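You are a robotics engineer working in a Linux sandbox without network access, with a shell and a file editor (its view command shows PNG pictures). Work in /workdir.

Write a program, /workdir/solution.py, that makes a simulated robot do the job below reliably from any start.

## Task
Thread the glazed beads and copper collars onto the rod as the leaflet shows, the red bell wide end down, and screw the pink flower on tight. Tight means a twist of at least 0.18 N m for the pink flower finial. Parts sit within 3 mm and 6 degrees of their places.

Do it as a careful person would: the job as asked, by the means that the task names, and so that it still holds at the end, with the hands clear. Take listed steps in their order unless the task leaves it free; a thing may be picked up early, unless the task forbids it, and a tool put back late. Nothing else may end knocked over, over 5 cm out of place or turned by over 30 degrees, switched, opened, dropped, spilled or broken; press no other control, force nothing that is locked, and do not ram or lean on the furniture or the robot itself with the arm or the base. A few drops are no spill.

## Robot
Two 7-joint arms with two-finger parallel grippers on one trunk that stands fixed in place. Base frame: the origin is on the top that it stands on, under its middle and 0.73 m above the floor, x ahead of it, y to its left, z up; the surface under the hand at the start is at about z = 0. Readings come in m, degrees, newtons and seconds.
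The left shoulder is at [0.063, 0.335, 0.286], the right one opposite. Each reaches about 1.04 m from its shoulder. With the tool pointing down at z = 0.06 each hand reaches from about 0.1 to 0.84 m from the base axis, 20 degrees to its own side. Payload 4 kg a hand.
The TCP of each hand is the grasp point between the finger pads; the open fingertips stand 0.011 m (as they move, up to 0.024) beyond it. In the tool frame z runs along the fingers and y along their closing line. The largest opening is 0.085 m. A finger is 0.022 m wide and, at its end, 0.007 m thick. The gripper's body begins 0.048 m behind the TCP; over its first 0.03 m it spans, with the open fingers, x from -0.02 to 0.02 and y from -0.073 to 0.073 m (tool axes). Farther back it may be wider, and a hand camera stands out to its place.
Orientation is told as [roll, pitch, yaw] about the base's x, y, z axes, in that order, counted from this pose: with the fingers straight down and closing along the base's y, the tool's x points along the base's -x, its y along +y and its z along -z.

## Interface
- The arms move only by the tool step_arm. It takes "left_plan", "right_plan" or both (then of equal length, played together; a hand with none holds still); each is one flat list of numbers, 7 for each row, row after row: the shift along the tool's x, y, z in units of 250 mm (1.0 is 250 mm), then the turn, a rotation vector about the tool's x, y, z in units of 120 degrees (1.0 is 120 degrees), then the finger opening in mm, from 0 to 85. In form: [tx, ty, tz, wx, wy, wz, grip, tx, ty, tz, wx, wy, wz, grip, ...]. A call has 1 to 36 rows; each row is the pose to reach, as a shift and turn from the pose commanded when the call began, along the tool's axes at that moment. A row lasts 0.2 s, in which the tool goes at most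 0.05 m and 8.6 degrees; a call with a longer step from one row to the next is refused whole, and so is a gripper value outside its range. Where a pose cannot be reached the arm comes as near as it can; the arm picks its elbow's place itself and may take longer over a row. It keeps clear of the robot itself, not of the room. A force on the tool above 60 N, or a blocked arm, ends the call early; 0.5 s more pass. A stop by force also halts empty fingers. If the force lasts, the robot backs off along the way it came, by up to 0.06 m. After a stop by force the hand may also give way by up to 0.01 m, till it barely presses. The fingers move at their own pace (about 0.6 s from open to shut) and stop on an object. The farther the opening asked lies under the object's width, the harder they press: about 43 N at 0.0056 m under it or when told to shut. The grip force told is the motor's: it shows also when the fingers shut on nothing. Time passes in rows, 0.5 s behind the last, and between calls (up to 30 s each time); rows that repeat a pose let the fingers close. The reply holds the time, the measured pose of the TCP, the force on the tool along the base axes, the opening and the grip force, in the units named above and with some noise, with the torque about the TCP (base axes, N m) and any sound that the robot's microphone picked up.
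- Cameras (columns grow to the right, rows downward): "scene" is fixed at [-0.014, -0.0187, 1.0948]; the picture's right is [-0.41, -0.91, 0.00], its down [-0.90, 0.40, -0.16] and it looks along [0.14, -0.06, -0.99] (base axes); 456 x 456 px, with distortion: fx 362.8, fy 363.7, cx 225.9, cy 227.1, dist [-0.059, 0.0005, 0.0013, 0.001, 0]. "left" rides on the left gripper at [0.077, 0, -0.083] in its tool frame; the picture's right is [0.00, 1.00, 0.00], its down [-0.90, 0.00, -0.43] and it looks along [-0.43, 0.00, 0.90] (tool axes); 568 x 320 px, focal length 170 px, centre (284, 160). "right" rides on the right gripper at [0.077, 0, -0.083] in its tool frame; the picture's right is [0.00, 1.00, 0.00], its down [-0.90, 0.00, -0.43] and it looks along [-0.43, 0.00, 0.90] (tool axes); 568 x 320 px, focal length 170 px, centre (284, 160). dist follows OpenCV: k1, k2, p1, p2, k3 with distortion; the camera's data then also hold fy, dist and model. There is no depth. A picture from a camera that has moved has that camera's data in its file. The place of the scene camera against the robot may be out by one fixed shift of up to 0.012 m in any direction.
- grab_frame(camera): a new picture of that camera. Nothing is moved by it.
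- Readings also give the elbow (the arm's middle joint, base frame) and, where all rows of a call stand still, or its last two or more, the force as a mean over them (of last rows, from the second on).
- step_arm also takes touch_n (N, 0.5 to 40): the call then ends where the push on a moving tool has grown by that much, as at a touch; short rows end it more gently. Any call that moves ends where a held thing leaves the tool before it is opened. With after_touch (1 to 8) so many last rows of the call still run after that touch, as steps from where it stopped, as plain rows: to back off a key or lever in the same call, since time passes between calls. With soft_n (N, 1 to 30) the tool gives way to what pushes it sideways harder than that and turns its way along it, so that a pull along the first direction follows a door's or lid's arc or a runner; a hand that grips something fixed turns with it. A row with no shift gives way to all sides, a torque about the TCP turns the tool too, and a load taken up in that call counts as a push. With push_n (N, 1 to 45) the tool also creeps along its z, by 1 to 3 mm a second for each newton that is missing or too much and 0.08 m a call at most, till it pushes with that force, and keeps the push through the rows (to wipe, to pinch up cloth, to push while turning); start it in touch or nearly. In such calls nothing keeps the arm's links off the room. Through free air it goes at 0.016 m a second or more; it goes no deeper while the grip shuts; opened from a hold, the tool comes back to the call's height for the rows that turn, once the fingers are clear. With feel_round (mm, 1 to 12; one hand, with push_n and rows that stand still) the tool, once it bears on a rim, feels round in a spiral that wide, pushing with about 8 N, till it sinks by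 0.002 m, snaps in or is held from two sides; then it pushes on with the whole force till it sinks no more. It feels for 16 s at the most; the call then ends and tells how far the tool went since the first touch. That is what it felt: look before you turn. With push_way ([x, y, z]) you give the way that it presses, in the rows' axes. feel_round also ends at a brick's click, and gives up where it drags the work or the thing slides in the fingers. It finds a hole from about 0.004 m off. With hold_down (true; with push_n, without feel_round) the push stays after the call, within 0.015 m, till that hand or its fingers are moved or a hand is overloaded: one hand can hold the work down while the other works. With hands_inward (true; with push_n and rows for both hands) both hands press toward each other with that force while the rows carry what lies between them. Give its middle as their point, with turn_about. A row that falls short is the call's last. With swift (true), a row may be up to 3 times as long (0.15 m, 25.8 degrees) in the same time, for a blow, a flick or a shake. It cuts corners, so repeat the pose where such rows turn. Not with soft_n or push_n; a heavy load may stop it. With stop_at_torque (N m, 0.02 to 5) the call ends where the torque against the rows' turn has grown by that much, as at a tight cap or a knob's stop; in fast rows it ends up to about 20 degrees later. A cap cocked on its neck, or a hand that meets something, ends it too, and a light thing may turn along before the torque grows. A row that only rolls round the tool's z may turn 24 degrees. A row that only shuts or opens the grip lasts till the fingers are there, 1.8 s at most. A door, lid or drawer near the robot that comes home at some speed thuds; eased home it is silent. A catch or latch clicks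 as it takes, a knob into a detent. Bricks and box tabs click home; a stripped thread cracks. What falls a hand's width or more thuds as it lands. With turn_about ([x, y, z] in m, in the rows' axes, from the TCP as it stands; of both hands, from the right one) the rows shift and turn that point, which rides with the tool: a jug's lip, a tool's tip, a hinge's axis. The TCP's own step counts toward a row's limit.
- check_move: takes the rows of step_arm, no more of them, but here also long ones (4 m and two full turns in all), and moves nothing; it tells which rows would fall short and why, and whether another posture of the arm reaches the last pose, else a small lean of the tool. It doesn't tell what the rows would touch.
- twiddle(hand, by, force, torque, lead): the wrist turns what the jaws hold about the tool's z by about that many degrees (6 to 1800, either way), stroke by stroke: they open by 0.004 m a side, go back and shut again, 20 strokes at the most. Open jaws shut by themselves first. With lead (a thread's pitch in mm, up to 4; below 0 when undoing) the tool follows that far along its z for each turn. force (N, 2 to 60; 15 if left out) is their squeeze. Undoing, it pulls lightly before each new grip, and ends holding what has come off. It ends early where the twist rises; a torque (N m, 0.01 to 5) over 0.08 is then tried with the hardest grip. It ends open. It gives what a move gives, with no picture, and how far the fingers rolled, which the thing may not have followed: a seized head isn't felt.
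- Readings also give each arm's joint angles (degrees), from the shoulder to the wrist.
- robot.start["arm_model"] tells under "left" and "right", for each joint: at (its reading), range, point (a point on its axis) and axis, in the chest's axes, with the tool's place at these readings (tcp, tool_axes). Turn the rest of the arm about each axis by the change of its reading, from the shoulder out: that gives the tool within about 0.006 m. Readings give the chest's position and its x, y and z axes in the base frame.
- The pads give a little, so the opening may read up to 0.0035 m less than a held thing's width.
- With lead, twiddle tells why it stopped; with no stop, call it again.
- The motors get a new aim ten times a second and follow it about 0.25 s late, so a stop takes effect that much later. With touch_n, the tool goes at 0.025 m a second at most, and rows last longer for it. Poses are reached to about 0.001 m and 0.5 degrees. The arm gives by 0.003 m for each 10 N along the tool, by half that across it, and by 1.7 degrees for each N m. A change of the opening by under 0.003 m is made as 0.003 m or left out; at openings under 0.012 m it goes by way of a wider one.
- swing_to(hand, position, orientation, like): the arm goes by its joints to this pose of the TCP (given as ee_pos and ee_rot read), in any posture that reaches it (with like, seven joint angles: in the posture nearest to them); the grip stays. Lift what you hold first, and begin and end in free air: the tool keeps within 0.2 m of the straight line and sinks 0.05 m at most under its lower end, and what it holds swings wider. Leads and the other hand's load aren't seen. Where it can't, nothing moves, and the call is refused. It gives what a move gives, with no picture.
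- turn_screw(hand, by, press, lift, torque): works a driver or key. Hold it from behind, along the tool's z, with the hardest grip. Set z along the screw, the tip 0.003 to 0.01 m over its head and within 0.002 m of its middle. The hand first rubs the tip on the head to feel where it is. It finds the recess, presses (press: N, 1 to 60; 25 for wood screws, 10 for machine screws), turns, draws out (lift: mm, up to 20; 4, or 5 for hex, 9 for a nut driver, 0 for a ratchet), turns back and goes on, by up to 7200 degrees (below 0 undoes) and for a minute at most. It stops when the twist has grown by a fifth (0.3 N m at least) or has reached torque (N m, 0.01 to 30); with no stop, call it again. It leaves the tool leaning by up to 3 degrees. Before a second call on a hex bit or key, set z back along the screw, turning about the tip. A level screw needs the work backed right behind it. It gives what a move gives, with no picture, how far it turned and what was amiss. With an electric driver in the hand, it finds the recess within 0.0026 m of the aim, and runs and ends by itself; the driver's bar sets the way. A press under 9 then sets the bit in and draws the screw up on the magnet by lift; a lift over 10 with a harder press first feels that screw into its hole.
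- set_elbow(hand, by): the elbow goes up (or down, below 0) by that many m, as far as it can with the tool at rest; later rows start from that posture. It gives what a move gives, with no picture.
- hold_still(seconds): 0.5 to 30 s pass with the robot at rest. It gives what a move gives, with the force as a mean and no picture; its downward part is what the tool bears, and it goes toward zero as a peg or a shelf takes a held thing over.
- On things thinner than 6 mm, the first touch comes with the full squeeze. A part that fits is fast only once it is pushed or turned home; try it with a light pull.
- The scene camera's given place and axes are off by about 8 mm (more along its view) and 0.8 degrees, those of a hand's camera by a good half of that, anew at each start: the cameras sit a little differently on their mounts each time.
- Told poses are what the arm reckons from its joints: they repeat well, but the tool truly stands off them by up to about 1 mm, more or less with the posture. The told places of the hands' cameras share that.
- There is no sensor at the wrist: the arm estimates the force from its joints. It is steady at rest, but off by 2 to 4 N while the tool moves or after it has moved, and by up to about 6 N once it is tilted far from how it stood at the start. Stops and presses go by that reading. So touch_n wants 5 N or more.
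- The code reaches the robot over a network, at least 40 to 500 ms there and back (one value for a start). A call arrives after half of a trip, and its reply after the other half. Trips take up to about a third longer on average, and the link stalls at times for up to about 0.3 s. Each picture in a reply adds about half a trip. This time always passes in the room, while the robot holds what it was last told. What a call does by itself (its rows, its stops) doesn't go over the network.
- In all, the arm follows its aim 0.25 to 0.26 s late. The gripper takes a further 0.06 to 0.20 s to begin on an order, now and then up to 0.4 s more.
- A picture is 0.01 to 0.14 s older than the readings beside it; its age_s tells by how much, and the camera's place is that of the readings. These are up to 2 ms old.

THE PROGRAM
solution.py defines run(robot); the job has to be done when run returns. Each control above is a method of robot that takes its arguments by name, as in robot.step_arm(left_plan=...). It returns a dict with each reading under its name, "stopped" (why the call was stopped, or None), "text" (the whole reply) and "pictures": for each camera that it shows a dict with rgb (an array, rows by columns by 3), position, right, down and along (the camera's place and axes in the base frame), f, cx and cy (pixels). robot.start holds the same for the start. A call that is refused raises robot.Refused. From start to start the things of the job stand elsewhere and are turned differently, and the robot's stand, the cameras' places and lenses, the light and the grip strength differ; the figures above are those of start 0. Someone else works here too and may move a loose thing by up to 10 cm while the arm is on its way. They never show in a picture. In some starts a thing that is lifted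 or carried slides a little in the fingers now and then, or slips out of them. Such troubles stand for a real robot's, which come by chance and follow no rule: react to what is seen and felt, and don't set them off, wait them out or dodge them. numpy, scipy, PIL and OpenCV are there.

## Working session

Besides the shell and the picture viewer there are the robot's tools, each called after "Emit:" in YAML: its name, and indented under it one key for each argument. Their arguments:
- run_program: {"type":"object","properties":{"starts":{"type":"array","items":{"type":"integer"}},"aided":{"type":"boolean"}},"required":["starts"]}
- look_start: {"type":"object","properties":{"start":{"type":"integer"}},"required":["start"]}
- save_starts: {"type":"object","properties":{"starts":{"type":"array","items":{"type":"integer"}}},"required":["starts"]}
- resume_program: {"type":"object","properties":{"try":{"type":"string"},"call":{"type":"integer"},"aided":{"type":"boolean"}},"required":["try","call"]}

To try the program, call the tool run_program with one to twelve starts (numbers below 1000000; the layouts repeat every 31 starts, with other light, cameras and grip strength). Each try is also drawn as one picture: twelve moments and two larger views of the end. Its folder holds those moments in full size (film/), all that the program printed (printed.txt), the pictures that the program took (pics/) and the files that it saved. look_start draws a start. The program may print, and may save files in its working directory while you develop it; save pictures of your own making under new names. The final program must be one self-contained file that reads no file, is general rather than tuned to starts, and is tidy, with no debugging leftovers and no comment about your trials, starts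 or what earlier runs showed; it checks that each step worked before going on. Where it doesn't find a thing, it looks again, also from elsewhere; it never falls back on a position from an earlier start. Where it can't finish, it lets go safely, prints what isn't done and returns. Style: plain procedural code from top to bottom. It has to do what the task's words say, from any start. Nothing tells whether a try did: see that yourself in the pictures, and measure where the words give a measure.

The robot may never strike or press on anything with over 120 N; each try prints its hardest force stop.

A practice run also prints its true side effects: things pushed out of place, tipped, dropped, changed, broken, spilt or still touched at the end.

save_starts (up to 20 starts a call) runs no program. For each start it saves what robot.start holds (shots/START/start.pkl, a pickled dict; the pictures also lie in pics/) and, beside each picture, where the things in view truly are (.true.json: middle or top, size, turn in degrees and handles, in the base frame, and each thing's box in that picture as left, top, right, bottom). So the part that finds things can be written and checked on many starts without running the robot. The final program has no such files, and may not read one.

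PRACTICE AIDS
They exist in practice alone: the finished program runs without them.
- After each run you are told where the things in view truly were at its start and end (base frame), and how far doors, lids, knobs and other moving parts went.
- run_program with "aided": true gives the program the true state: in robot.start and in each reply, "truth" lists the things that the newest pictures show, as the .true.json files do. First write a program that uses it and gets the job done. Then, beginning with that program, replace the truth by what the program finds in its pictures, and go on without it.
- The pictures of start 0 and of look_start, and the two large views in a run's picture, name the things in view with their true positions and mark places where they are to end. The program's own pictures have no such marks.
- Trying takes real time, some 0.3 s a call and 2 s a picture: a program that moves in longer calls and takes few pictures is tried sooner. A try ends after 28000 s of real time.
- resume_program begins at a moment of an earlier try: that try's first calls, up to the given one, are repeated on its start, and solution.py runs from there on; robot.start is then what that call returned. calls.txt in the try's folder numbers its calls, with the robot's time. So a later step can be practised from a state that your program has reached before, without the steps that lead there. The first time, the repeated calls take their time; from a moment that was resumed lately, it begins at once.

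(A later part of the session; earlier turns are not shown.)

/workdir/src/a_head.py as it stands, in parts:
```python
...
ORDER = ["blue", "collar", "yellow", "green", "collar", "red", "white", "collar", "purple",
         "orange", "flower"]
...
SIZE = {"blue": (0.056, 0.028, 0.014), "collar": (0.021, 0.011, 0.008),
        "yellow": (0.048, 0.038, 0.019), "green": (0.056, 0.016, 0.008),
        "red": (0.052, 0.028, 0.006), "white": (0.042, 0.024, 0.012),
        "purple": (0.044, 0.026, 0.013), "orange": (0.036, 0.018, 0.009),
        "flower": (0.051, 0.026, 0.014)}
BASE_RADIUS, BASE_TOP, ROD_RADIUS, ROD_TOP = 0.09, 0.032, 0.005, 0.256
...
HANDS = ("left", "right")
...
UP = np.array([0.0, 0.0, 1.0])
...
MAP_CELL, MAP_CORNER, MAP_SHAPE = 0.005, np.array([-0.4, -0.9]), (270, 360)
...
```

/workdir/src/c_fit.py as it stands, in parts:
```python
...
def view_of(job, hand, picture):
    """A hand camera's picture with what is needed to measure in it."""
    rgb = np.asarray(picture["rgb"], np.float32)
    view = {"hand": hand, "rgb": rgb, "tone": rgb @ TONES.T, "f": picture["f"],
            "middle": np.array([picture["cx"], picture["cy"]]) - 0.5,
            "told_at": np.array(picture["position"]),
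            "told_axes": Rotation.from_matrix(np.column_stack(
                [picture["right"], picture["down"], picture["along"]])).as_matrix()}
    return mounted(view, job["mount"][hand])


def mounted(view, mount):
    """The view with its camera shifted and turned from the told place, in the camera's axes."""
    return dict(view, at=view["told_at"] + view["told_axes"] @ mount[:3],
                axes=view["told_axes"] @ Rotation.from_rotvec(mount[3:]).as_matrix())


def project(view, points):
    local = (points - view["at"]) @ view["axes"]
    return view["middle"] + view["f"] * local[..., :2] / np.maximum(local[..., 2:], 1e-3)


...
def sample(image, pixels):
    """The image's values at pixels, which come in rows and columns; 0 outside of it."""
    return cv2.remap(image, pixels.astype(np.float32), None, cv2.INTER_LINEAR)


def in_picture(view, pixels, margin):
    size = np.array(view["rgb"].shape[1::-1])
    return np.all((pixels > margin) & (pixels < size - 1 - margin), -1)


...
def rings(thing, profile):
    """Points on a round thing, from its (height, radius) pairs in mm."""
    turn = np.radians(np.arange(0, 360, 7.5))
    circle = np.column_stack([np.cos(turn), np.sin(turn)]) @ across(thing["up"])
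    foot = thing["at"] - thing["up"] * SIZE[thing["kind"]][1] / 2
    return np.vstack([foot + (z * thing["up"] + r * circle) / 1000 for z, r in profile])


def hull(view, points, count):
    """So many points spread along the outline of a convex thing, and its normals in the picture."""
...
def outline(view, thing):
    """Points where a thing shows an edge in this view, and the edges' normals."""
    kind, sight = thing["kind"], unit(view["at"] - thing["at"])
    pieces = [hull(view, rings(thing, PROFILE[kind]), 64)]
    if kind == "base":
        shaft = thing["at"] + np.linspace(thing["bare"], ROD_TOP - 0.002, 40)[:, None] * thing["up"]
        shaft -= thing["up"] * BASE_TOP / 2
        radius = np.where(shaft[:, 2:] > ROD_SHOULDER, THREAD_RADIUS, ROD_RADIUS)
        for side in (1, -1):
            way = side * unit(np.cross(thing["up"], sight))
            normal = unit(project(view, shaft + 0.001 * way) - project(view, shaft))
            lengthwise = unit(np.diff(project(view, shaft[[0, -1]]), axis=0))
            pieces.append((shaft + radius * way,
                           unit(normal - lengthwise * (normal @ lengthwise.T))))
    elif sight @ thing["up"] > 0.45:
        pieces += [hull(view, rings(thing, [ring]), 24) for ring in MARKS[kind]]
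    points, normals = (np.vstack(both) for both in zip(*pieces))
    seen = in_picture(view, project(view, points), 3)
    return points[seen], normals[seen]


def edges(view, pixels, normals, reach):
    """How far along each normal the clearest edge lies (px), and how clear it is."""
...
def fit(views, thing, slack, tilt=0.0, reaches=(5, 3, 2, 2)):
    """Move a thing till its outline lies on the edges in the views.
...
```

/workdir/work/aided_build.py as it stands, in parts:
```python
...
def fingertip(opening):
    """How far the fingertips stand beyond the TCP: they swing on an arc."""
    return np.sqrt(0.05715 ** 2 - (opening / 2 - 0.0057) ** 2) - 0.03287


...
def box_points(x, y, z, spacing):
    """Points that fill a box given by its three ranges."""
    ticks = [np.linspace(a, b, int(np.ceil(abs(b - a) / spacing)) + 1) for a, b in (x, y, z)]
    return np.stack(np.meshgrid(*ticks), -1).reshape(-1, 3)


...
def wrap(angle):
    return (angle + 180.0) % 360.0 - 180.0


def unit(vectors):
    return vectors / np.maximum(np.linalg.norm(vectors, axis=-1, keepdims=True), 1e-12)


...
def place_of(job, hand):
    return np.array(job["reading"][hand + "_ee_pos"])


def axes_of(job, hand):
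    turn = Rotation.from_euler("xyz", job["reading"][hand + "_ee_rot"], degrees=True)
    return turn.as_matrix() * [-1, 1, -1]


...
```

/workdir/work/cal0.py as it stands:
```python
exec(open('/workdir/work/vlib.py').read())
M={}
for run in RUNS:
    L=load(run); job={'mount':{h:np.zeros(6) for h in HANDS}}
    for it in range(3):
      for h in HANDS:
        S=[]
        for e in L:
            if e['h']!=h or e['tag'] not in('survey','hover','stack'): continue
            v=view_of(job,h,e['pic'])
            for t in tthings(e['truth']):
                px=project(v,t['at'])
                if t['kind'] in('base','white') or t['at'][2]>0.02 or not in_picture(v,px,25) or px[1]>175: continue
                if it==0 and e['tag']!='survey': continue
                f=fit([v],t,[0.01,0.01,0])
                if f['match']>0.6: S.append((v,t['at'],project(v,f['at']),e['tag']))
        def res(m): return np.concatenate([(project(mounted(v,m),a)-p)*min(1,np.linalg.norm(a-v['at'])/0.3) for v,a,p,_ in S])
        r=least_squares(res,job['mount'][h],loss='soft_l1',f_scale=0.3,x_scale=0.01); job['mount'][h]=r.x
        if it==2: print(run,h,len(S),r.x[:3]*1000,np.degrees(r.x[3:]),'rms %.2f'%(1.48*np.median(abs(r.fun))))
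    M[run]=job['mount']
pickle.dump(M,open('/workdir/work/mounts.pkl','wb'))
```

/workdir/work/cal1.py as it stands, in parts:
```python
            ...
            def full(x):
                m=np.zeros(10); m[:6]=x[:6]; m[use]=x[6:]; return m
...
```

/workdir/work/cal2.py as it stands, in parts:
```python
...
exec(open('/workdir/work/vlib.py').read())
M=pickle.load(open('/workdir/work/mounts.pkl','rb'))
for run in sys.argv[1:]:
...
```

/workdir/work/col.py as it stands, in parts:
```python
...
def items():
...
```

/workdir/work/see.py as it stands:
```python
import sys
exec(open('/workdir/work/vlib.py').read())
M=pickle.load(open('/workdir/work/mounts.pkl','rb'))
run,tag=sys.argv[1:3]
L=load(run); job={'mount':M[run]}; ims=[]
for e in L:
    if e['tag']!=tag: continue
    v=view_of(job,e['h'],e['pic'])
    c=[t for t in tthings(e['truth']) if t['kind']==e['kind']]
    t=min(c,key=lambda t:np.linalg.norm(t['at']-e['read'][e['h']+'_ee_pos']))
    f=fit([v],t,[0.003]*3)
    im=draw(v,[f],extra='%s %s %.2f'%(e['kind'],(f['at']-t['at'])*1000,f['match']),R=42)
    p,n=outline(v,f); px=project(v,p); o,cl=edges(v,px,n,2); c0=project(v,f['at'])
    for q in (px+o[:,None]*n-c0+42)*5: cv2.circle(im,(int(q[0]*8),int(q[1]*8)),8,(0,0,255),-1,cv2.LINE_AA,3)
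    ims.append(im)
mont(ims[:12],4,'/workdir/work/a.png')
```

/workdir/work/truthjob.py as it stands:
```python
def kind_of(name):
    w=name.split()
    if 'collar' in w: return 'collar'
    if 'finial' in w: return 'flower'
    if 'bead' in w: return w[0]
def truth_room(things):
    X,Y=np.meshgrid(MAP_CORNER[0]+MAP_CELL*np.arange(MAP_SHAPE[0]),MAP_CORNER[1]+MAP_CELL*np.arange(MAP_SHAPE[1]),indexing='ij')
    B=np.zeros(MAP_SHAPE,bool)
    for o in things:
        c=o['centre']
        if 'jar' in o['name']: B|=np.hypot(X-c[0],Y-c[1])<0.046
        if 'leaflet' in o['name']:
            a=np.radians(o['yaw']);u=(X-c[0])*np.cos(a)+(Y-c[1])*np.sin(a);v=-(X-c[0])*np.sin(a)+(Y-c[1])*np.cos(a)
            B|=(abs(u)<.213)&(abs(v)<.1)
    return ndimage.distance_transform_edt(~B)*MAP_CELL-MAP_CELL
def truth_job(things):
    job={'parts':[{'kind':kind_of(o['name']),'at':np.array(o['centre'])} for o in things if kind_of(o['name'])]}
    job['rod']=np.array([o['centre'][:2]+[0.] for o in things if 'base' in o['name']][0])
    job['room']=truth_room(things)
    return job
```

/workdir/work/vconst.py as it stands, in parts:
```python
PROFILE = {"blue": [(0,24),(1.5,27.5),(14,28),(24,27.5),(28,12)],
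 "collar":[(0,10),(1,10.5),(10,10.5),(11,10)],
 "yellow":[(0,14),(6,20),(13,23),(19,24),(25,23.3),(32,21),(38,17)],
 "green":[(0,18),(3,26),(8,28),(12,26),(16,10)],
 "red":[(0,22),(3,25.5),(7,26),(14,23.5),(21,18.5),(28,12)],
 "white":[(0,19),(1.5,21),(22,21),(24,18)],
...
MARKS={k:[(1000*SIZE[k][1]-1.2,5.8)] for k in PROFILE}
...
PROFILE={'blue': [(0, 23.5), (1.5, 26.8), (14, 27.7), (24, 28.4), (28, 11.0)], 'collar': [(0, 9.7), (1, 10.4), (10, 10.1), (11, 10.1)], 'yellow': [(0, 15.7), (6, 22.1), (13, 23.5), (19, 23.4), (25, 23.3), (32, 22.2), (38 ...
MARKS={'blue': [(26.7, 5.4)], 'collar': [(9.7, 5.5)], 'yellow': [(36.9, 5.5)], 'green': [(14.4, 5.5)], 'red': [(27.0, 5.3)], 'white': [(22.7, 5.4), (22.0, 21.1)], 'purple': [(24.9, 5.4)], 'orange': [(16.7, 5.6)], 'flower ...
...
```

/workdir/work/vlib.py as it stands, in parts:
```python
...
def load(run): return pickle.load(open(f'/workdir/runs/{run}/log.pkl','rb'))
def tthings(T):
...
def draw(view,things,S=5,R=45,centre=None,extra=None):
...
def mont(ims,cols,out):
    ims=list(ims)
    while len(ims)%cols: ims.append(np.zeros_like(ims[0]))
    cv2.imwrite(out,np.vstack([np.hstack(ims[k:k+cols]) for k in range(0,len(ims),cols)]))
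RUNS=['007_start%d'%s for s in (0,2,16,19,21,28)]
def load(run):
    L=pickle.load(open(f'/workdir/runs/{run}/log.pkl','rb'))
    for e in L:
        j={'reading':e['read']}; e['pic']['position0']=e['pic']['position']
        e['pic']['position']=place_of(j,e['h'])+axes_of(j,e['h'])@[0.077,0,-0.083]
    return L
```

```bash
cd /workdir; cat >> work/vconst.py <<'E'
# Hue (middle, half range), saturation and brightness against the table, after white balance.
COLOUR = {"blue": (222, 16, 0.2, 1, 0.2, 2), "purple": (264, 22, 0.17, 1, 0.2, 2),
          "green": (130, 35, 0.17, 1, 0.2, 2), "yellow": (47, 10, 0.4, 1, 0.3, 2),
          "orange": (24, 10, 0.36, 1, 0.25, 2), "collar": (24, 14, 0.33, 1, 0.05, 2),
          "red": (3, 11, 0.3, 1, 0.2, 2), "flower": (335, 20, 0.17, 0.6, 0.3, 2),
          "white": (0, 180, 0, 0.12, 1.05, 2), "base": (0, 180, 0, 0.09, 0.4, 1.0),
          "table": (50, 22, 0.08, 0.33, 0.5, 1.4)}
TABLE_TINT = np.float32([1.07, 1.03, 0.9])
E
cat > src/c_find.py <<'E'


# ---------------------------------------------------------------- finding things

def map_points(height, cell=MAP_CELL):
    """The middles of the map's cells at a height."""
    x, y = np.meshgrid(*(corner + np.arange(0, count * MAP_CELL, cell)
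                         for corner, count in zip(MAP_CORNER, MAP_SHAPE)), indexing="ij")
    return np.stack([x, y, np.full(x.shape, height)], -1)


def add_colours(view):
    """Give the view its hue, saturation and brightness, balanced by the table top in it."""
    rgb = view["rgb"]
    pixels = project(view, box_points((0.1, 0.55), (-0.45, 0.45), (0, 0), 0.01))
    seen = sample(rgb, pixels[None])[0]
    seen = seen[(seen[:, 1] > 70) & (np.abs(seen[:, 0] - 1.03 * seen[:, 1]) < 0.13 * seen[:, 1])
                & (np.abs(seen[:, 2] - 0.86 * seen[:, 1]) < 0.1 * seen[:, 1])]
    table = np.median(seen, axis=0) if len(seen) > 30 else 155 * TABLE_TINT
    balanced = rgb * TABLE_TINT / table
    view["hsv"] = cv2.cvtColor(balanced, cv2.COLOR_RGB2HSV)
    view["hsv"][..., 2] = balanced.mean(-1)
    return view


def coloured(view, kind):
    """1 where the picture has the colour of this kind of thing, else 0."""
    hue, spread, pale, vivid, dark, bright = COLOUR[kind]
    h, s, v = np.moveaxis(view["hsv"], -1, 0)
    return np.float32((np.abs(wrap(h - hue)) <= spread) & (s >= pale) & (s <= vivid)
                      & (v >= dark) & (v <= bright))


def share(view, thing, image, inner, outer):
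    """The mean of an image between two scaled copies of a thing's outline."""
    rim = project(view, hull(view, rings(thing, PROFILE[thing["kind"]]), 32)[0])
    middle = rim.mean(0)
    return sample(image, middle + np.linspace(inner, outer, 4)[:, None, None] * (rim - middle)).mean()


def spot(view, kind):
    """The things of a kind that this view shows standing on the table."""
    width, height, _ = SIZE[kind]
    own, table = coloured(view, kind), coloured(view, "table")
    cell = min(width / 8, 0.006)
    grid = map_points(height / 2, cell)
    plan = sample(own, project(view, grid))
    blob = (cv2.GaussianBlur(plan, (0, 0), 0.3 * width / cell)
            - cv2.GaussianBlur(plan, (0, 0), 0.6 * width / cell))
    found = []
    for at in grid[(blob > 0.15) & (blob == ndimage.maximum_filter(blob, int(width / cell)))]:
        thing = {"kind": kind, "at": at, "up": UP, "bare": ROD_TOP - 0.002}
        if (unit(view["at"] - at)[2] > 0.4 and in_picture(view, project(view, at), 5)
                and share(view, thing, table, 1.4, 1.7) > 0.3):
            thing = fit([view], thing, (0.01, 0.01, 0.0))
            thing["own"] = share(view, thing, own, 0.55, 0.85)
            thing["ring"] = share(view, thing, table, 1.25, 1.6)
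            found.append(thing)
    return found
E
sed -i 's/    return mounted(view, job\["mount"\]\[hand\])/    return add_colours(mounted(view, job["mount"][hand]))/' src/c_fit.py
cat > work/det.py <<'E'
exec(open('/workdir/work/vlib.py').read())
job={'mount':{h:np.zeros(6) for h in HANDS}}
R={k:[] for k in PROFILE}; t0=time.time(); n=0
for run in RUNS:
    L=[e for e in load(run) if e['tag']=='survey']
    T=tthings([o for e in L for o in e['truth']])
    for i,e in enumerate(L):
        v=view_of(job,e['h'],e['pic']); n+=1
        for k in PROFILE:
            for f in spot(v,k):
                d=min(np.linalg.norm(f['at']-t['at']) for t in T if t['kind']==k)
                R[k].append((d<0.03,f['match'],f['own'],f['ring'],run,i,f['at']))
print((time.time()-t0)/n,'s per view')
for k,W in R.items():
    P=np.array([w[1:4] for w in W if w[0]]); print(k,len(P),'true pct',*[np.percentile(P[:,j],[5,20,50]) for j in range(3)],'false',len(W)-len(P))
    for w in sorted([w for w in W if not w[0]],key=lambda w:-w[1]*w[2]*w[3])[:3]: print('     ',np.array(w[1:4]),*w[4:])
E
python work/det.py
```

```text
0.2741818904876709 s per view
blue 51 true pct [0.68 0.94 0.98] [0.6  0.98 1.  ] [0.6  0.97 1.  ] false 68
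      [0.39 0.67 0.61] 007_start21 1 [-0.32 -0.05  0.01]
      [0.33 0.79 0.58] 007_start16 1 [-0.34 -0.06  0.01]
      [0.36 0.81 0.51] 007_start16 2 [-0.3  -0.1   0.01]
collar 159 true pct [0.61 0.67 0.75] [0.63 0.84 0.93] [0.86 0.98 1.  ] false 339
      [0.61 0.89 0.78] 007_start2 4 [0.82 0.28 0.01]
      [0.73 1.   0.4 ] 007_start2 4 [0.47 0.42 0.01]
      [0.67 1.   0.43] 007_start19 6 [ 0.15 -0.22  0.01]
yellow 51 true pct [0.7  0.82 0.9 ] [0.73 0.94 0.99] [0.74 0.88 1.  ] false 30
      [0.52 0.43 0.66] 007_start28 7 [0.11 0.54 0.02]
      [0.45 0.46 0.73] 007_start2 0 [0.71 0.84 0.02]
      [0.39 0.58 0.63] 007_start21 0 [0.72 0.86 0.02]
green 42 true pct [0.61 0.84 0.93] [0.53 0.86 0.94] [0.65 0.98 1.  ] false 26
      [0.34 0.93 0.46] 007_start21 6 [ 0.21 -0.57  0.01]
      [0.29 0.96 0.47] 007_start16 9 [ 0.2  -0.59  0.01]
      [0.28 0.96 0.48] 007_start2 7 [ 0.21 -0.57  0.01]
red 49 true pct [0.48 0.86 0.94] [0.52 0.77 0.96] [0.56 0.88 1.  ] false 20
      [0.3  0.7  0.55] 007_start16 1 [0.03 0.61 0.01]
      [0.32 0.63 0.53] 007_start19 1 [0.84 0.33 0.01]
      [0.41 0.5  0.51] 007_start28 2 [-0.29  0.17  0.01]
white 40 true pct [0.4  0.78 0.85] [0.49 0.66 0.83] [0.66 0.98 1.  ] false 1302
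      [0.53 0.85 0.98] 007_start2 8 [-0.01  0.29  0.01]
      [0.43 0.98 0.99] 007_start21 8 [-0.06  0.24  0.01]
      [0.46 0.89 0.94] 007_start2 8 [-0.01  0.29  0.01]
purple 51 true pct [0.8  0.97 1.  ] [0.81 0.91 0.97] [0.81 0.99 1.  ] false 6
      [0.31 0.37 0.63] 007_start0 8 [0.64 0.07 0.01]
      [0.34 0.31 0.51] 007_start2 4 [ 0.69 -0.14  0.01]
      [0.38 0.34 0.39] 007_start0 1 [ 0.63 -0.09  0.01]
orange 46 true pct [0.83 0.93 0.99] [0.67 0.84 0.99] [0.88 0.99 1.  ] false 175
      [0.5  0.57 0.5 ] 007_start19 9 [ 0.79 -0.04  0.01]
      [0.41 0.35 1.  ] 007_start16 8 [ 0.15 -0.2   0.01]
      [0.43 0.33 1.  ] 007_start16 0 [ 0.16 -0.19  0.01]
flower 42 true pct [0.66 0.73 0.83] [0.57 0.81 0.92] [0.76 0.94 0.99] false 0
base 50 true pct [0.2  0.4  0.48] [0.85 0.94 0.99] [0.71 0.85 0.94] false 180
      [0.33 0.85 0.62] 007_start28 3 [-0.24  0.03  0.02]
      [0.6  0.37 0.76] 007_start2 8 [0.58 0.06 0.02]
      [0.36 0.58 0.78] 007_start28 8 [0.03 0.35 0.02]
```

```bash
cd /workdir; cat > work/q.py <<'E'
exec(open('/workdir/work/vlib.py').read())
M=pickle.load(open('/workdir/work/mounts.pkl','rb'))
ims=[]
for run,idx in (('007_start2',(0,2,8,15)),('007_start28',(2,7,12,13)),('007_start19',(5,21,66,72))):
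  L=load(run); job={'mount':M[run]}
  for i in idx:
    e=L[i]; v=view_of(job,e['h'],e['pic'])
    t=[t for t in tthings(e['truth']) if t['kind']=='base']
    if not t: continue
    t=t[0]; t['bare']=0.12 if i<60 else 0.228
    f=fit([v],t,[0.003,0.003,0.0]); R=105;S=2
    c0=project(v,f['at']+0.1*UP)
    im=draw(v,[f],extra='%s %.2f'%((f['at']-t['at'])*1000,f['match']),R=R,S=S,centre=c0)
    p,n=outline(v,f); px=project(v,p); o,cl=edges(v,px,n,3)
    for q in (px+o[:,None]*n-c0+R)*S: cv2.circle(im,(int(q[0]*8),int(q[1]*8)),6,(0,0,255),-1,cv2.LINE_AA,3)
    ims.append(im)
mont(ims,4,'/workdir/work/a.png')
E
python work/q.py
```

```text
(no output)
```

View /workdir/work/a.png

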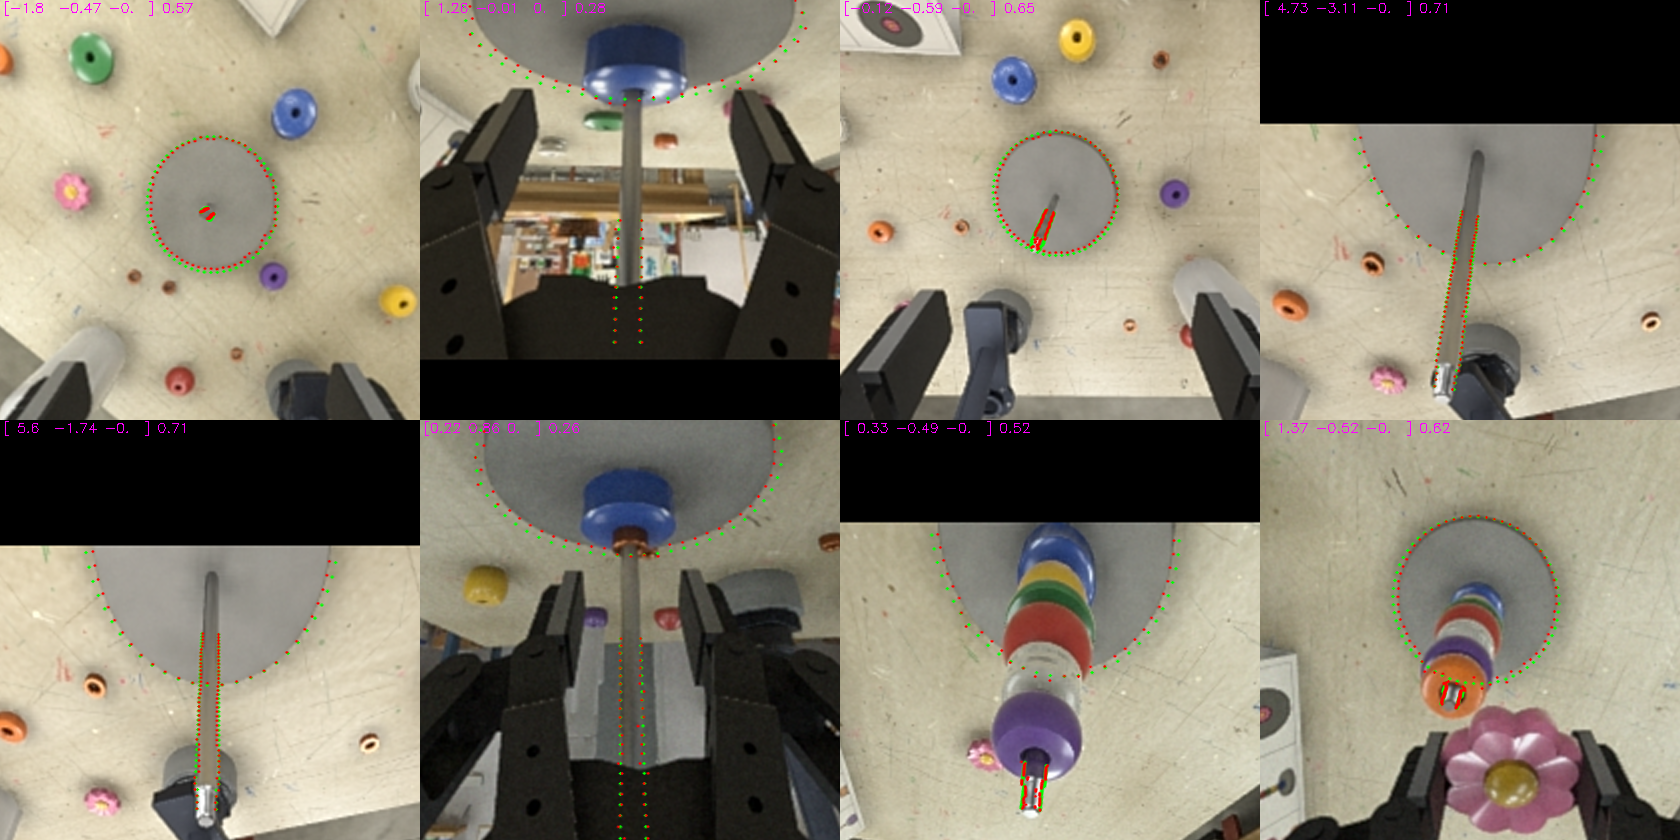

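```bash
cd /workdir; cat > work/prof2.py <<'E'
exec(open('/workdir/work/vlib.py').read())
M=pickle.load(open('/workdir/work/mounts.pkl','rb'))
V=[];VR=[]
for run in RUNS:
    L=load(run); job={'mount':M[run]}
    for e in L:
        t=[t for t in tthings(e['truth']) if t['kind']=='base']
        if t and (e['tag'] in('survey',) or e['tag'] in('stack','seat') and e['kind'] in('blue','yellow')): V.append((view_of(job,e['h'],e['pic']),t[0]))
        if t and e['tag']=='rod' and e['kind'] in('blue','yellow'): VR.append((view_of(job,e['h'],e['pic']),dict(t[0],bare=0.13)))
O=outline
outline=lambda v,t:(lambda p,n:(lambda g:(p[g],n[g]))(in_picture(v,project(v,p),3)))(*hull(v,rings(t,PROFILE['base']),64))
for prof in ([(0,90),(32,85)],[(0,90),(32,84)],[(0,90),(32,86)],[(0,89.5),(32,84.5)],[(0,89.5),(32,85)],[(0,90),(28,86),(32,82)],[(0,90),(30,85.5),(32,83.5)],[(0,89),(32,85.5)]):
    PROFILE['base']=prof
    print(prof,np.mean([fit([v],t,[0.002]*3)['match'] for v,t in V]))
outline=O; PROFILE['base']=[(0,90),(32,85)]
A=[]
for v,t in VR:
    f=fit([v],t,[0.002]*3,1.0); p,n=outline(v,f); px=project(v,p); o,c=edges(v,px,n,2)
    d=np.linalg.norm(p-v['at'],axis=1)
    A.append(((o*d/170*1000)[-80:].reshape(2,40).mean(0)))
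print(np.median(A,0), p[-40:,2]*1000)
E
python work/prof2.py
```

```text
[(0, 90), (32, 85)] 0.62705004
[(0, 90), (32, 84)] 0.6125153
[(0, 90), (32, 86)] 0.606361
[(0, 89.5), (32, 84.5)] 0.6203118
[(0, 89.5), (32, 85)] 0.6221008
[(0, 90), (28, 86), (32, 82)] 0.69638
[(0, 90), (30, 85.5), (32, 83.5)] 0.6708999
[(0, 89), (32, 85.5)] 0.616936
[-0.11 -0.14 -0.19 -0.18 -0.19 -0.15 -0.1  -0.12 -0.09 -0.28 -0.12 -0.07 -0.12 -0.2  -0.18 -0.23 -0.22 -0.24 -0.22 -0.2  -0.13 -0.08 -0.1  -0.1  -0.07 -0.1  -0.16 -0.21 -0.18 -0.18 -0.07 -0.06 -0.11
 -0.04 -0.59 -0.17 -0.42 -0.22 -0.21 -0.1 ] [129.17 132.35 135.53 138.71 141.89 145.07 148.25 151.43 154.61 157.79 160.97 164.15 167.33 170.51 173.69 176.86 180.04 183.22 186.4  189.58 192.76 195.94 199.12 202.3  205.48 208.66 211.84 215.02
 218.2  221.38 224.56 227.74 230.92 234.09 237.27 240.45 243.63 246.81 249.99 253.17]
```

```bash
cd /workdir; sed -i 's/^for prof in .*/for prof in ([(0,90),(28,86),(32,82)],[(0,90),(26,87),(32,82)],[(0,90),(24,87),(32,83)],[(0,90),(26,87),(32,81)],[(0,90),(27,86),(32,81)],[(0,89.5),(24,87.5),(30,84),(32,80)],[(0,90),(22,88),(32,82)],[(0,89.5),(28,86),(32,80)],[(0,89),(4,90),(27,86.5),(32,81)]):/' work/prof2.py; python work/prof2.py | head -9
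```

```text
[(0, 90), (28, 86), (32, 82)] 0.69638
[(0, 90), (26, 87), (32, 82)] 0.6704651
[(0, 90), (24, 87), (32, 83)] 0.65057224
[(0, 90), (26, 87), (32, 81)] 0.67669946
[(0, 90), (27, 86), (32, 81)] 0.6803024
[(0, 89.5), (24, 87.5), (30, 84), (32, 80)] 0.686518
[(0, 90), (22, 88), (32, 82)] 0.63723606
[(0, 89.5), (28, 86), (32, 80)] 0.69613624
[(0, 89), (4, 90), (27, 86.5), (32, 81)] 0.7306093
```

```bash
cd /workdir; echo 'PROFILE["base"]=[(0,89),(4,90),(27,86.5),(32,81)]; ROD_RADIUS,THREAD_RADIUS=0.00485,0.00375' >> work/vconst.py
python - <<'E'
s=open('/workdir/src/c_find.py').read()
a=s.index('def spot(')
s=s[:a]+'''def likeness(view, thing):
    """From 0 to 1: how well outline and colour suit the thing, with bare table round it."""
    return (thing["match"] * share(view, thing, coloured(view, thing["kind"]), 0.55, 0.85)
            * share(view, thing, coloured(view, "table"), 1.25, 1.6))


def spot(view, kind):
    """The things of a kind that this view seems to show standing on the table."""
    width, height, _ = SIZE[kind]
    cell = min(width / 8, 0.006)
    grid = map_points(height / 2, cell)
    plan = sample(coloured(view, kind), project(view, grid))
    blob = (cv2.GaussianBlur(plan, (0, 0), 0.3 * width / cell)
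            - cv2.GaussianBlur(plan, (0, 0), 0.6 * width / cell))
    found = []
    for at in grid[(blob > 0.15) & (blob == ndimage.maximum_filter(blob, int(width / cell)))]:
        thing = {"kind": kind, "at": at, "up": UP}
        if (unit(view["at"] - at)[2] > 0.4 and in_picture(view, project(view, at), 5)
                and share(view, thing, coloured(view, "table"), 1.4, 1.7) > 0.3):
            thing = fit([view], thing, (0.01, 0.01, 0.0))
            found.append(dict(thing, view=view, score=likeness(view, thing)))
    return [thing for thing in found if thing["score"] > 0.25]


def agreeing(sightings, count, within):
    """So many groups of sightings that agree on a place, the best supported first."""
    groups = []
    while sightings and len(groups) < count:
        near = [[other for other in sightings if np.linalg.norm(other["at"] - one["at"]) < within]
                for one in sightings]
        best = max(near, key=lambda group: sum(one["score"] ** 2 for one in group))
        if sum(one["score"] ** 2 for one in best) < SURE:
            break
        groups.append(best)
        sightings = [one for one in sightings if not any(one is other for other in best)]
    return groups


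def calibrate(job, views):
    """Find how the cameras sit on their mounts: all views must agree on where the things are."""
    groups = [group for kind in SIZE for group in agreeing(
        [one for view in views for one in spot(view, kind)], max(1, ORDER.count(kind)), 0.03)]
    pixels = [[project(one["view"], one["at"]) for one in group] for group in groups]
    usual = np.tile([0.005] * 3 + [np.radians(0.5)] * 3, 2)

    def misfit(guess):
        mounts = dict(zip(HANDS, guess[:12].reshape(2, 6)))
        errors = [project(mounted(one["view"], mounts[one["view"]["hand"]]),
                          np.append(place, one["at"][2])) - pixel
                  for group, seen, place in zip(groups, pixels, guess[12:].reshape(-1, 2))
                  for one, pixel in zip(group, seen)]
        return np.append(np.ravel(errors) / 0.4, guess[:12] / usual)

    guess = np.append(np.zeros(12), [group[0]["at"][:2] for group in groups])
    guess = least_squares(misfit, guess, loss="soft_l1", x_scale=0.005).x
    job["mount"] = dict(zip(HANDS, guess[:12].reshape(2, 6)))
    return [mounted(view, job["mount"][view["hand"]]) for view in views]
'''
s=s.replace('''    hue, spread, pale, vivid, dark, bright = COLOUR[kind]
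    h, s, v = np.moveaxis(view["hsv"], -1, 0)
    return np.float32((np.abs(wrap(h - hue)) <= spread) & (s >= pale) & (s <= vivid)
                      & (v >= dark) & (v <= bright))
''','''    hue, spread, pale, vivid, dark, bright = COLOUR[kind]
    if kind not in view:
        h, s, v = np.moveaxis(view["hsv"], -1, 0)
        view[kind] = np.float32((np.abs(wrap(h - hue)) <= spread) & (s >= pale) & (s <= vivid)
                                & (v >= dark) & (v <= bright))
    return view[kind]
''')
open('/workdir/src/c_find.py','w').write(s)
s=open('/workdir/src/c_fit.py').read()
s=s.replace('''    if kind == "base":
        shaft''','''    if "bare" in thing:
        shaft''').replace('pieces += [hull(view, rings(thing, [ring]), 24) for ring in MARKS[kind]]','pieces += [hull(view, rings(thing, [ring]), 24) for ring in MARKS.get(kind, [])]')
open('/workdir/src/c_fit.py','w').write(s)
E
echo 'del MARKS["base"]; SURE=0.4' >> work/vconst.py
cat > work/cal3.py <<'E'
exec(open('/workdir/work/vlib.py').read())
M=pickle.load(open('/workdir/work/mounts.pkl','rb')); M2={}
for run in RUNS:
    job={'mount':{h:np.zeros(6) for h in HANDS}}
    L=[e for e in load(run) if e['tag']=='survey']; T=tthings([o for e in L for o in e['truth']])
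    t0=time.time(); views=calibrate(job,[view_of(job,e['h'],e['pic']) for e in L]); t1=time.time()
    for h in HANDS: d=job['mount'][h]-M[run][h]; print(run,h,d[:3]*1000,np.degrees(d[3:]))
    M2[run]=job['mount']; out=[]
    for k in SIZE:
        G=agreeing([o for v in views for o in spot(v,k)],max(1,ORDER.count(k))+1,0.008)
        for g in G:
            at=np.median([o['at'] for o in g],0); d=min(np.linalg.norm(at-t['at']) for t in T if t['kind']==k)
            out.append('%s %d %.1f %.1f'%(k[:3],len(g),sum(o['score']**2 for o in g),d*1000))
    print('  %.1fs'%(t1-t0),' | '.join(out))
pickle.dump(M2,open('/workdir/work/mounts2.pkl','wb'))
E
python work/cal3.py
```

```text
007_start0 left [ 1.01  0.15 -0.74] [-0.01 -0.09 -0.02]
007_start0 right [1.01 0.43 0.18] [ 0.06 -0.07 -0.06]
  3.0s blu 10 8.6 0.9 | col 6 4.3 0.5 | col 8 3.4 0.9 | col 7 3.4 0.5 | yel 8 6.5 0.5 | gre 8 6.8 0.3 | red 6 5.1 0.6 | whi 8 3.9 0.9 | pur 7 5.9 0.6 | ora 8 6.8 0.7 | flo 9 4.2 0.2 | bas 8 5.4 0.6
007_start2 left [-0.01 -1.18 -0.03] [-0.08  0.04 -0.13]
007_start2 right [ 1.28 -3.49 -1.16] [-0.31 -0.08 -0.01]
  3.0s blu 9 7.9 1.4 | col 10 4.6 1.3 | col 8 4.0 1.0 | col 9 3.9 1.6 | yel 9 6.2 2.1 | gre 6 4.0 0.5 | red 8 5.8 1.6 | whi 4 1.6 1.9 | pur 8 6.9 1.5 | ora 6 4.2 0.9 | flo 7 4.1 0.8 | bas 8 4.6 1.5
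007_start16 left [0.34 0.87 1.64] [0.09 0.04 0.01]
007_start16 right [ 0.34 -0.92  0.61] [-0.09 -0.   -0.08]
  2.8s blu 6 5.6 1.4 | col 10 5.6 1.3 | col 10 4.1 0.9 | col 6 2.8 1.6 | yel 10 6.0 0.9 | gre 5 2.7 1.7 | red 10 8.5 1.1 | whi 4 2.9 1.6 | pur 8 7.5 1.3 | ora 3 2.0 1.7 | flo 4 1.5 1.0 | bas 8 5.3 1.3
007_start19 left [-0.01 -0.52  0.43] [-0.03  0.05 -0.07]
007_start19 right [ 0.07 -1.35 -0.13] [-0.11 -0.03  0.04]
  3.0s blu 7 6.8 0.3 | col 10 5.3 0.9 | col 10 4.9 0.5 | col 10 4.9 1.1 | yel 8 6.6 0.9 | gre 9 6.7 0.5 | red 7 5.1 1.6 | whi 4 1.5 1.2 | pur 9 6.7 0.3 | ora 10 9.3 0.7 | flo 7 3.9 0.6 | bas 8 5.8 0.7
007_start21 left [ 0.68 -0.91  1.78] [-0.09  0.03 -0.05]
007_start21 right [ 0.48 -0.64  0.92] [-0.04  0.01 -0.16]
  3.2s blu 8 4.9 2.3 | col 9 4.3 2.4 | col 8 3.8 1.5 | col 10 3.3 2.4 | yel 7 4.3 1.6 | gre 4 2.7 2.6 | red 9 7.0 1.8 | whi 6 3.7 2.1 | pur 9 8.1 1.7 | ora 9 7.5 1.6 | flo 7 3.7 2.1 | bas 8 4.8 1.6
007_start28 left [0.58 0.5  0.15] [ 0.07 -0.04 -0.07]
007_start28 right [ 0.08 -0.78 -0.35] [-0.09 -0.   -0.03]
  3.1s blu 8 7.4 0.7 | col 8 4.8 1.5 | col 10 4.1 0.5 | col 8 3.7 0.8 | yel 8 6.3 0.5 | gre 8 5.3 0.3 | red 4 1.3 0.9 | whi 6 3.5 0.6 | pur 8 6.8 0.3 | ora 10 7.2 0.4 | flo 6 3.3 1.2 | bas 8 6.4 0.8
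```

```bash
cd /workdir; cat > work/q.py <<'E'
exec(open('/workdir/work/vlib.py').read())
M=pickle.load(open('/workdir/work/mounts.pkl','rb'))
ims=[]
for run in ('007_start0','007_start21','007_start28'):
  L=load(run); job={'mount':M[run]}
  for h in HANDS:
    E=[e for e in L if e['tag']=='survey' and e['h']==h]; e=E[0]; v=view_of(job,h,e['pic']); job['reading']=e['read']
    v['rgb']=np.mean([e['pic']['rgb'] for e in E],0)*1.3; v['rgb']=np.clip(v['rgb'],0,255)
    w=e['read'][h+'_width']; A=axes_of(job,h);P=place_of(job,h); tip=fingertip(w)
    pts=np.array([[x,s*(w/2+y),tip-z] for x in(-.011,.011) for s in(1,-1) for y in(0,0.0075) for z in(0,0.0375)])
    px=project(v,P+pts@A.T); S=4
    im=cv2.resize(v['rgb'][150:260,180:390,::-1].astype(np.uint8),None,fx=S,fy=S,interpolation=cv2.INTER_CUBIC)
    for q in (px+0.5-[180,150])*S-0.5: cv2.circle(im,(int(q[0]*8),int(q[1]*8)),12,(0,255,0),-1,cv2.LINE_AA,3)
    ims.append(im); print(w)
mont(ims,2,'/workdir/work/a.png')
E
python work/q.py
```

```text
0.0852
0.0852
0.0851
0.0851
0.0853
0.0853
```

View /workdir/work/a.png

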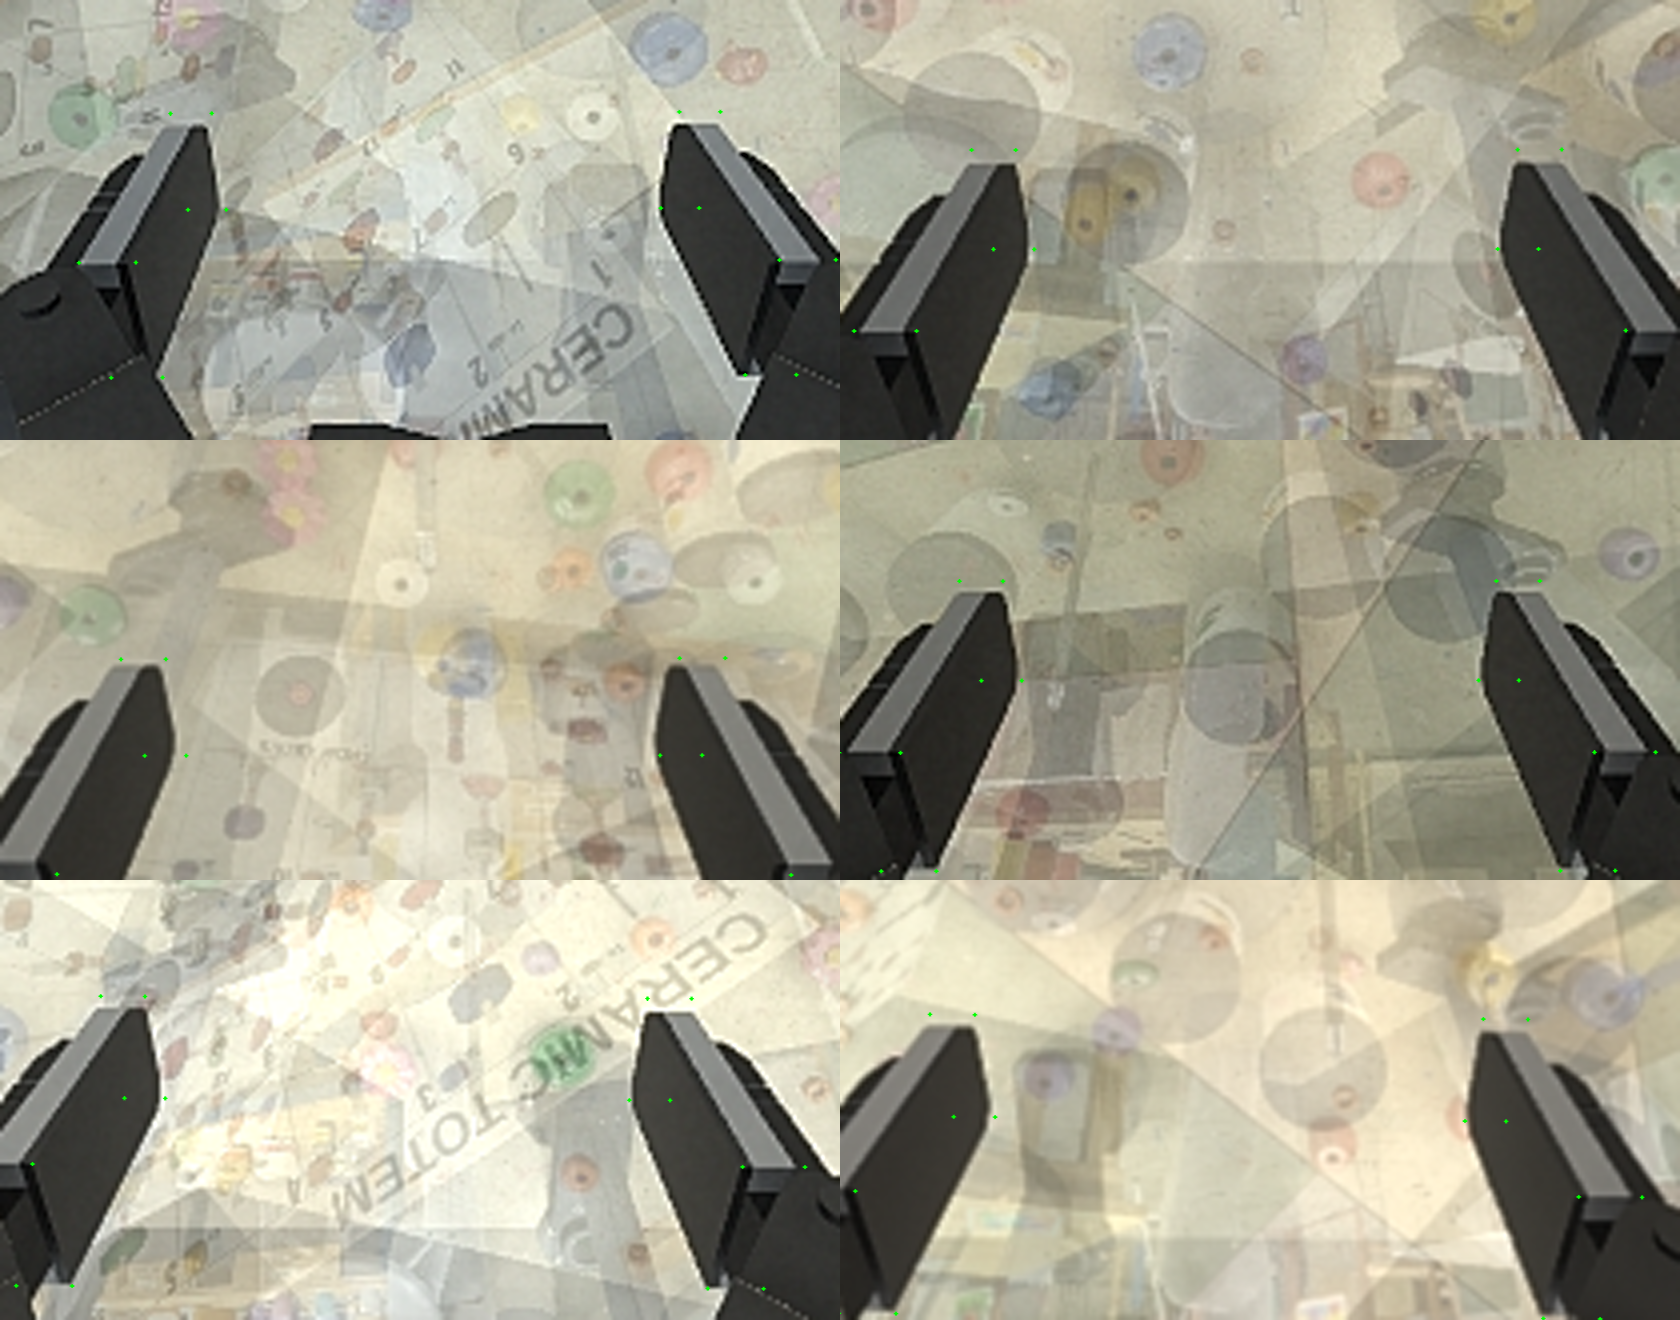

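```bash
cd /workdir; python - <<'E'
s=open('/workdir/src/c_fit.py').read()
s=s.replace('''    pieces = [hull(view, rings(thing, PROFILE[kind]), 64)]
    if "bare"''','''    if kind == "pads":
        pieces = [hull(view, thing["at"] + PAD * [1, side, 1] @ view["tool"].T, 64)
                  for side in (1, -1)]
    else:
        pieces = [hull(view, rings(thing, PROFILE[kind]), 64)]
    if "bare"''')
s=s.replace('''"told_at": np.array(picture["position"]),''','''"tcp": place_of(job, hand), "tool": axes_of(job, hand),
            "told_at": place_of(job, hand) + axes_of(job, hand) @ CAMERA_ON_TOOL,''')
open('/workdir/src/c_fit.py','w').write(s)
E
cat >> work/vconst.py <<'E'
CAMERA_ON_TOOL=np.array([0.077,0,-0.083])
def mkpad(yi,yo,tip,r,hw=0.011):
    a=np.radians([0,30,60,90])
    side=[(hw,tip-0.0375)]+list(zip(hw-r+r*np.cos(a),tip-r+r*np.sin(a)))
    return np.array([[s*x,y,z] for x,z in side for s in(1,-1) for y in(yi,yo)])
PAD=mkpad(0.043,0.05,0.011,0.005)
E
cat >> work/vlib.py <<'E'
def V(job,e): job['reading']=e['read']; return view_of(job,e['h'],e['pic'])
E
sed -i "s/view_of(job,\(h\|e\['h'\]\),e\['pic'\])/V(job,e)/g" work/cal0.py work/cal3.py work/see.py work/det.py
cat > work/pad.py <<'E'
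exec(open('/workdir/work/vlib.py').read())
M=pickle.load(open('/workdir/work/mounts.pkl','rb')); W=[]
for run in RUNS:
  L=load(run); job={'mount':M[run]}
  for h in HANDS:
    vs=[V(job,e) for e in L if e['tag']=='survey' and e['h']==h]
    W.append(dict(vs[0],tone=np.mean([v['tone'] for v in vs],0)))
def sd(v,at,pad,E):
    p=project(v,at+pad@v['tool'].T); c=p[cv2.convexHull(p.astype(np.float32),returnPoints=False)[:,0]]
    s=np.roll(c,-1,0)-c; n=unit(s[:,::-1]*[1,-1]); n*=np.sign(np.mean(np.sum((c-c.mean(0))*n,1)))
    return (E@n.T-np.sum(c*n,1)).max(1)
x=np.array([43,50,11,5,11.])
for it in range(5):
    PAD=mkpad(*x/1000); D=[]; O=[]
    for v in W:
        f=fit([v],dict(kind='pads',at=v['tcp'],up=UP),[0.003]*3); O.append(np.append(v['tool'].T@(f['at']-v['tcp'])*1000,f['match']))
        p,n=outline(v,f); px=project(v,p); o,c=edges(v,px,n,2); E=px+o[:,None]*n
        D+=[(v,v['tcp']+0*f['at'] if 0 else f['at'],1,E[:64][c[:64]>6]),(v,f['at'],-1,E[64:][c[64:]>6])]
    O=np.array(O); m=O.mean(0)[:3]/1000*[0.7,0,0.7]
    r=least_squares(lambda x:np.concatenate([sd(v,at-v['tool']@m,mkpad(*x/1000)*[1,s,1],E) for v,at,s,E in D]),x,loss='cauchy',f_scale=0.5,diff_step=0.002); x=r.x
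    print(x,O.mean(0),O.std(0),'%.2f'%np.median(abs(r.fun)))
print(O)
ims=[]
for v in W[:2]:
    f=fit([v],dict(kind='pads',at=v['tcp'],up=UP),[0.003]*3); ims.append(draw(v,[f],R=100,S=4,centre=project(v,f['at']))[200:600])
mont(ims,2,'/workdir/work/a.png')
E
python work/pad.py
```

```text
[42.92 49.3  11.17  5.74 11.17] [-0.91 -0.63  0.8   0.82] [0.21 0.69 0.45 0.04] 0.14
[42.84 49.15 11.23  6.04 11.19] [-0.26 -0.64  0.27  0.85] [0.24 0.71 0.39 0.04] 0.11
[42.81 49.11 11.24  6.1  11.19] [-0.08 -0.64  0.09  0.85] [0.24 0.71 0.38 0.03] 0.11
[42.81 49.1  11.25  6.11 11.19] [-0.02 -0.64  0.03  0.85] [0.24 0.71 0.38 0.03] 0.11
[42.81 49.09 11.25  6.11 11.19] [-0.01 -0.64  0.01  0.85] [0.24 0.71 0.38 0.03] 0.11
[[-0.35 -1.05  0.11  0.8 ]
 [-0.17 -0.24 -0.06  0.86]
 [ 0.04 -0.16 -0.78  0.84]
 [-0.05 -2.46 -0.26  0.82]
 [ 0.17 -0.99  0.43  0.85]
 [ 0.14 -0.26 -0.47  0.9 ]
 [-0.06 -0.17  0.29  0.86]
 [-0.39 -0.23  0.1   0.82]
 [ 0.59 -1.56  0.71  0.92]
 [-0.05 -0.06  0.24  0.83]
 [-0.02 -0.17 -0.08  0.86]
 [ 0.1  -0.3  -0.14  0.86]]
```

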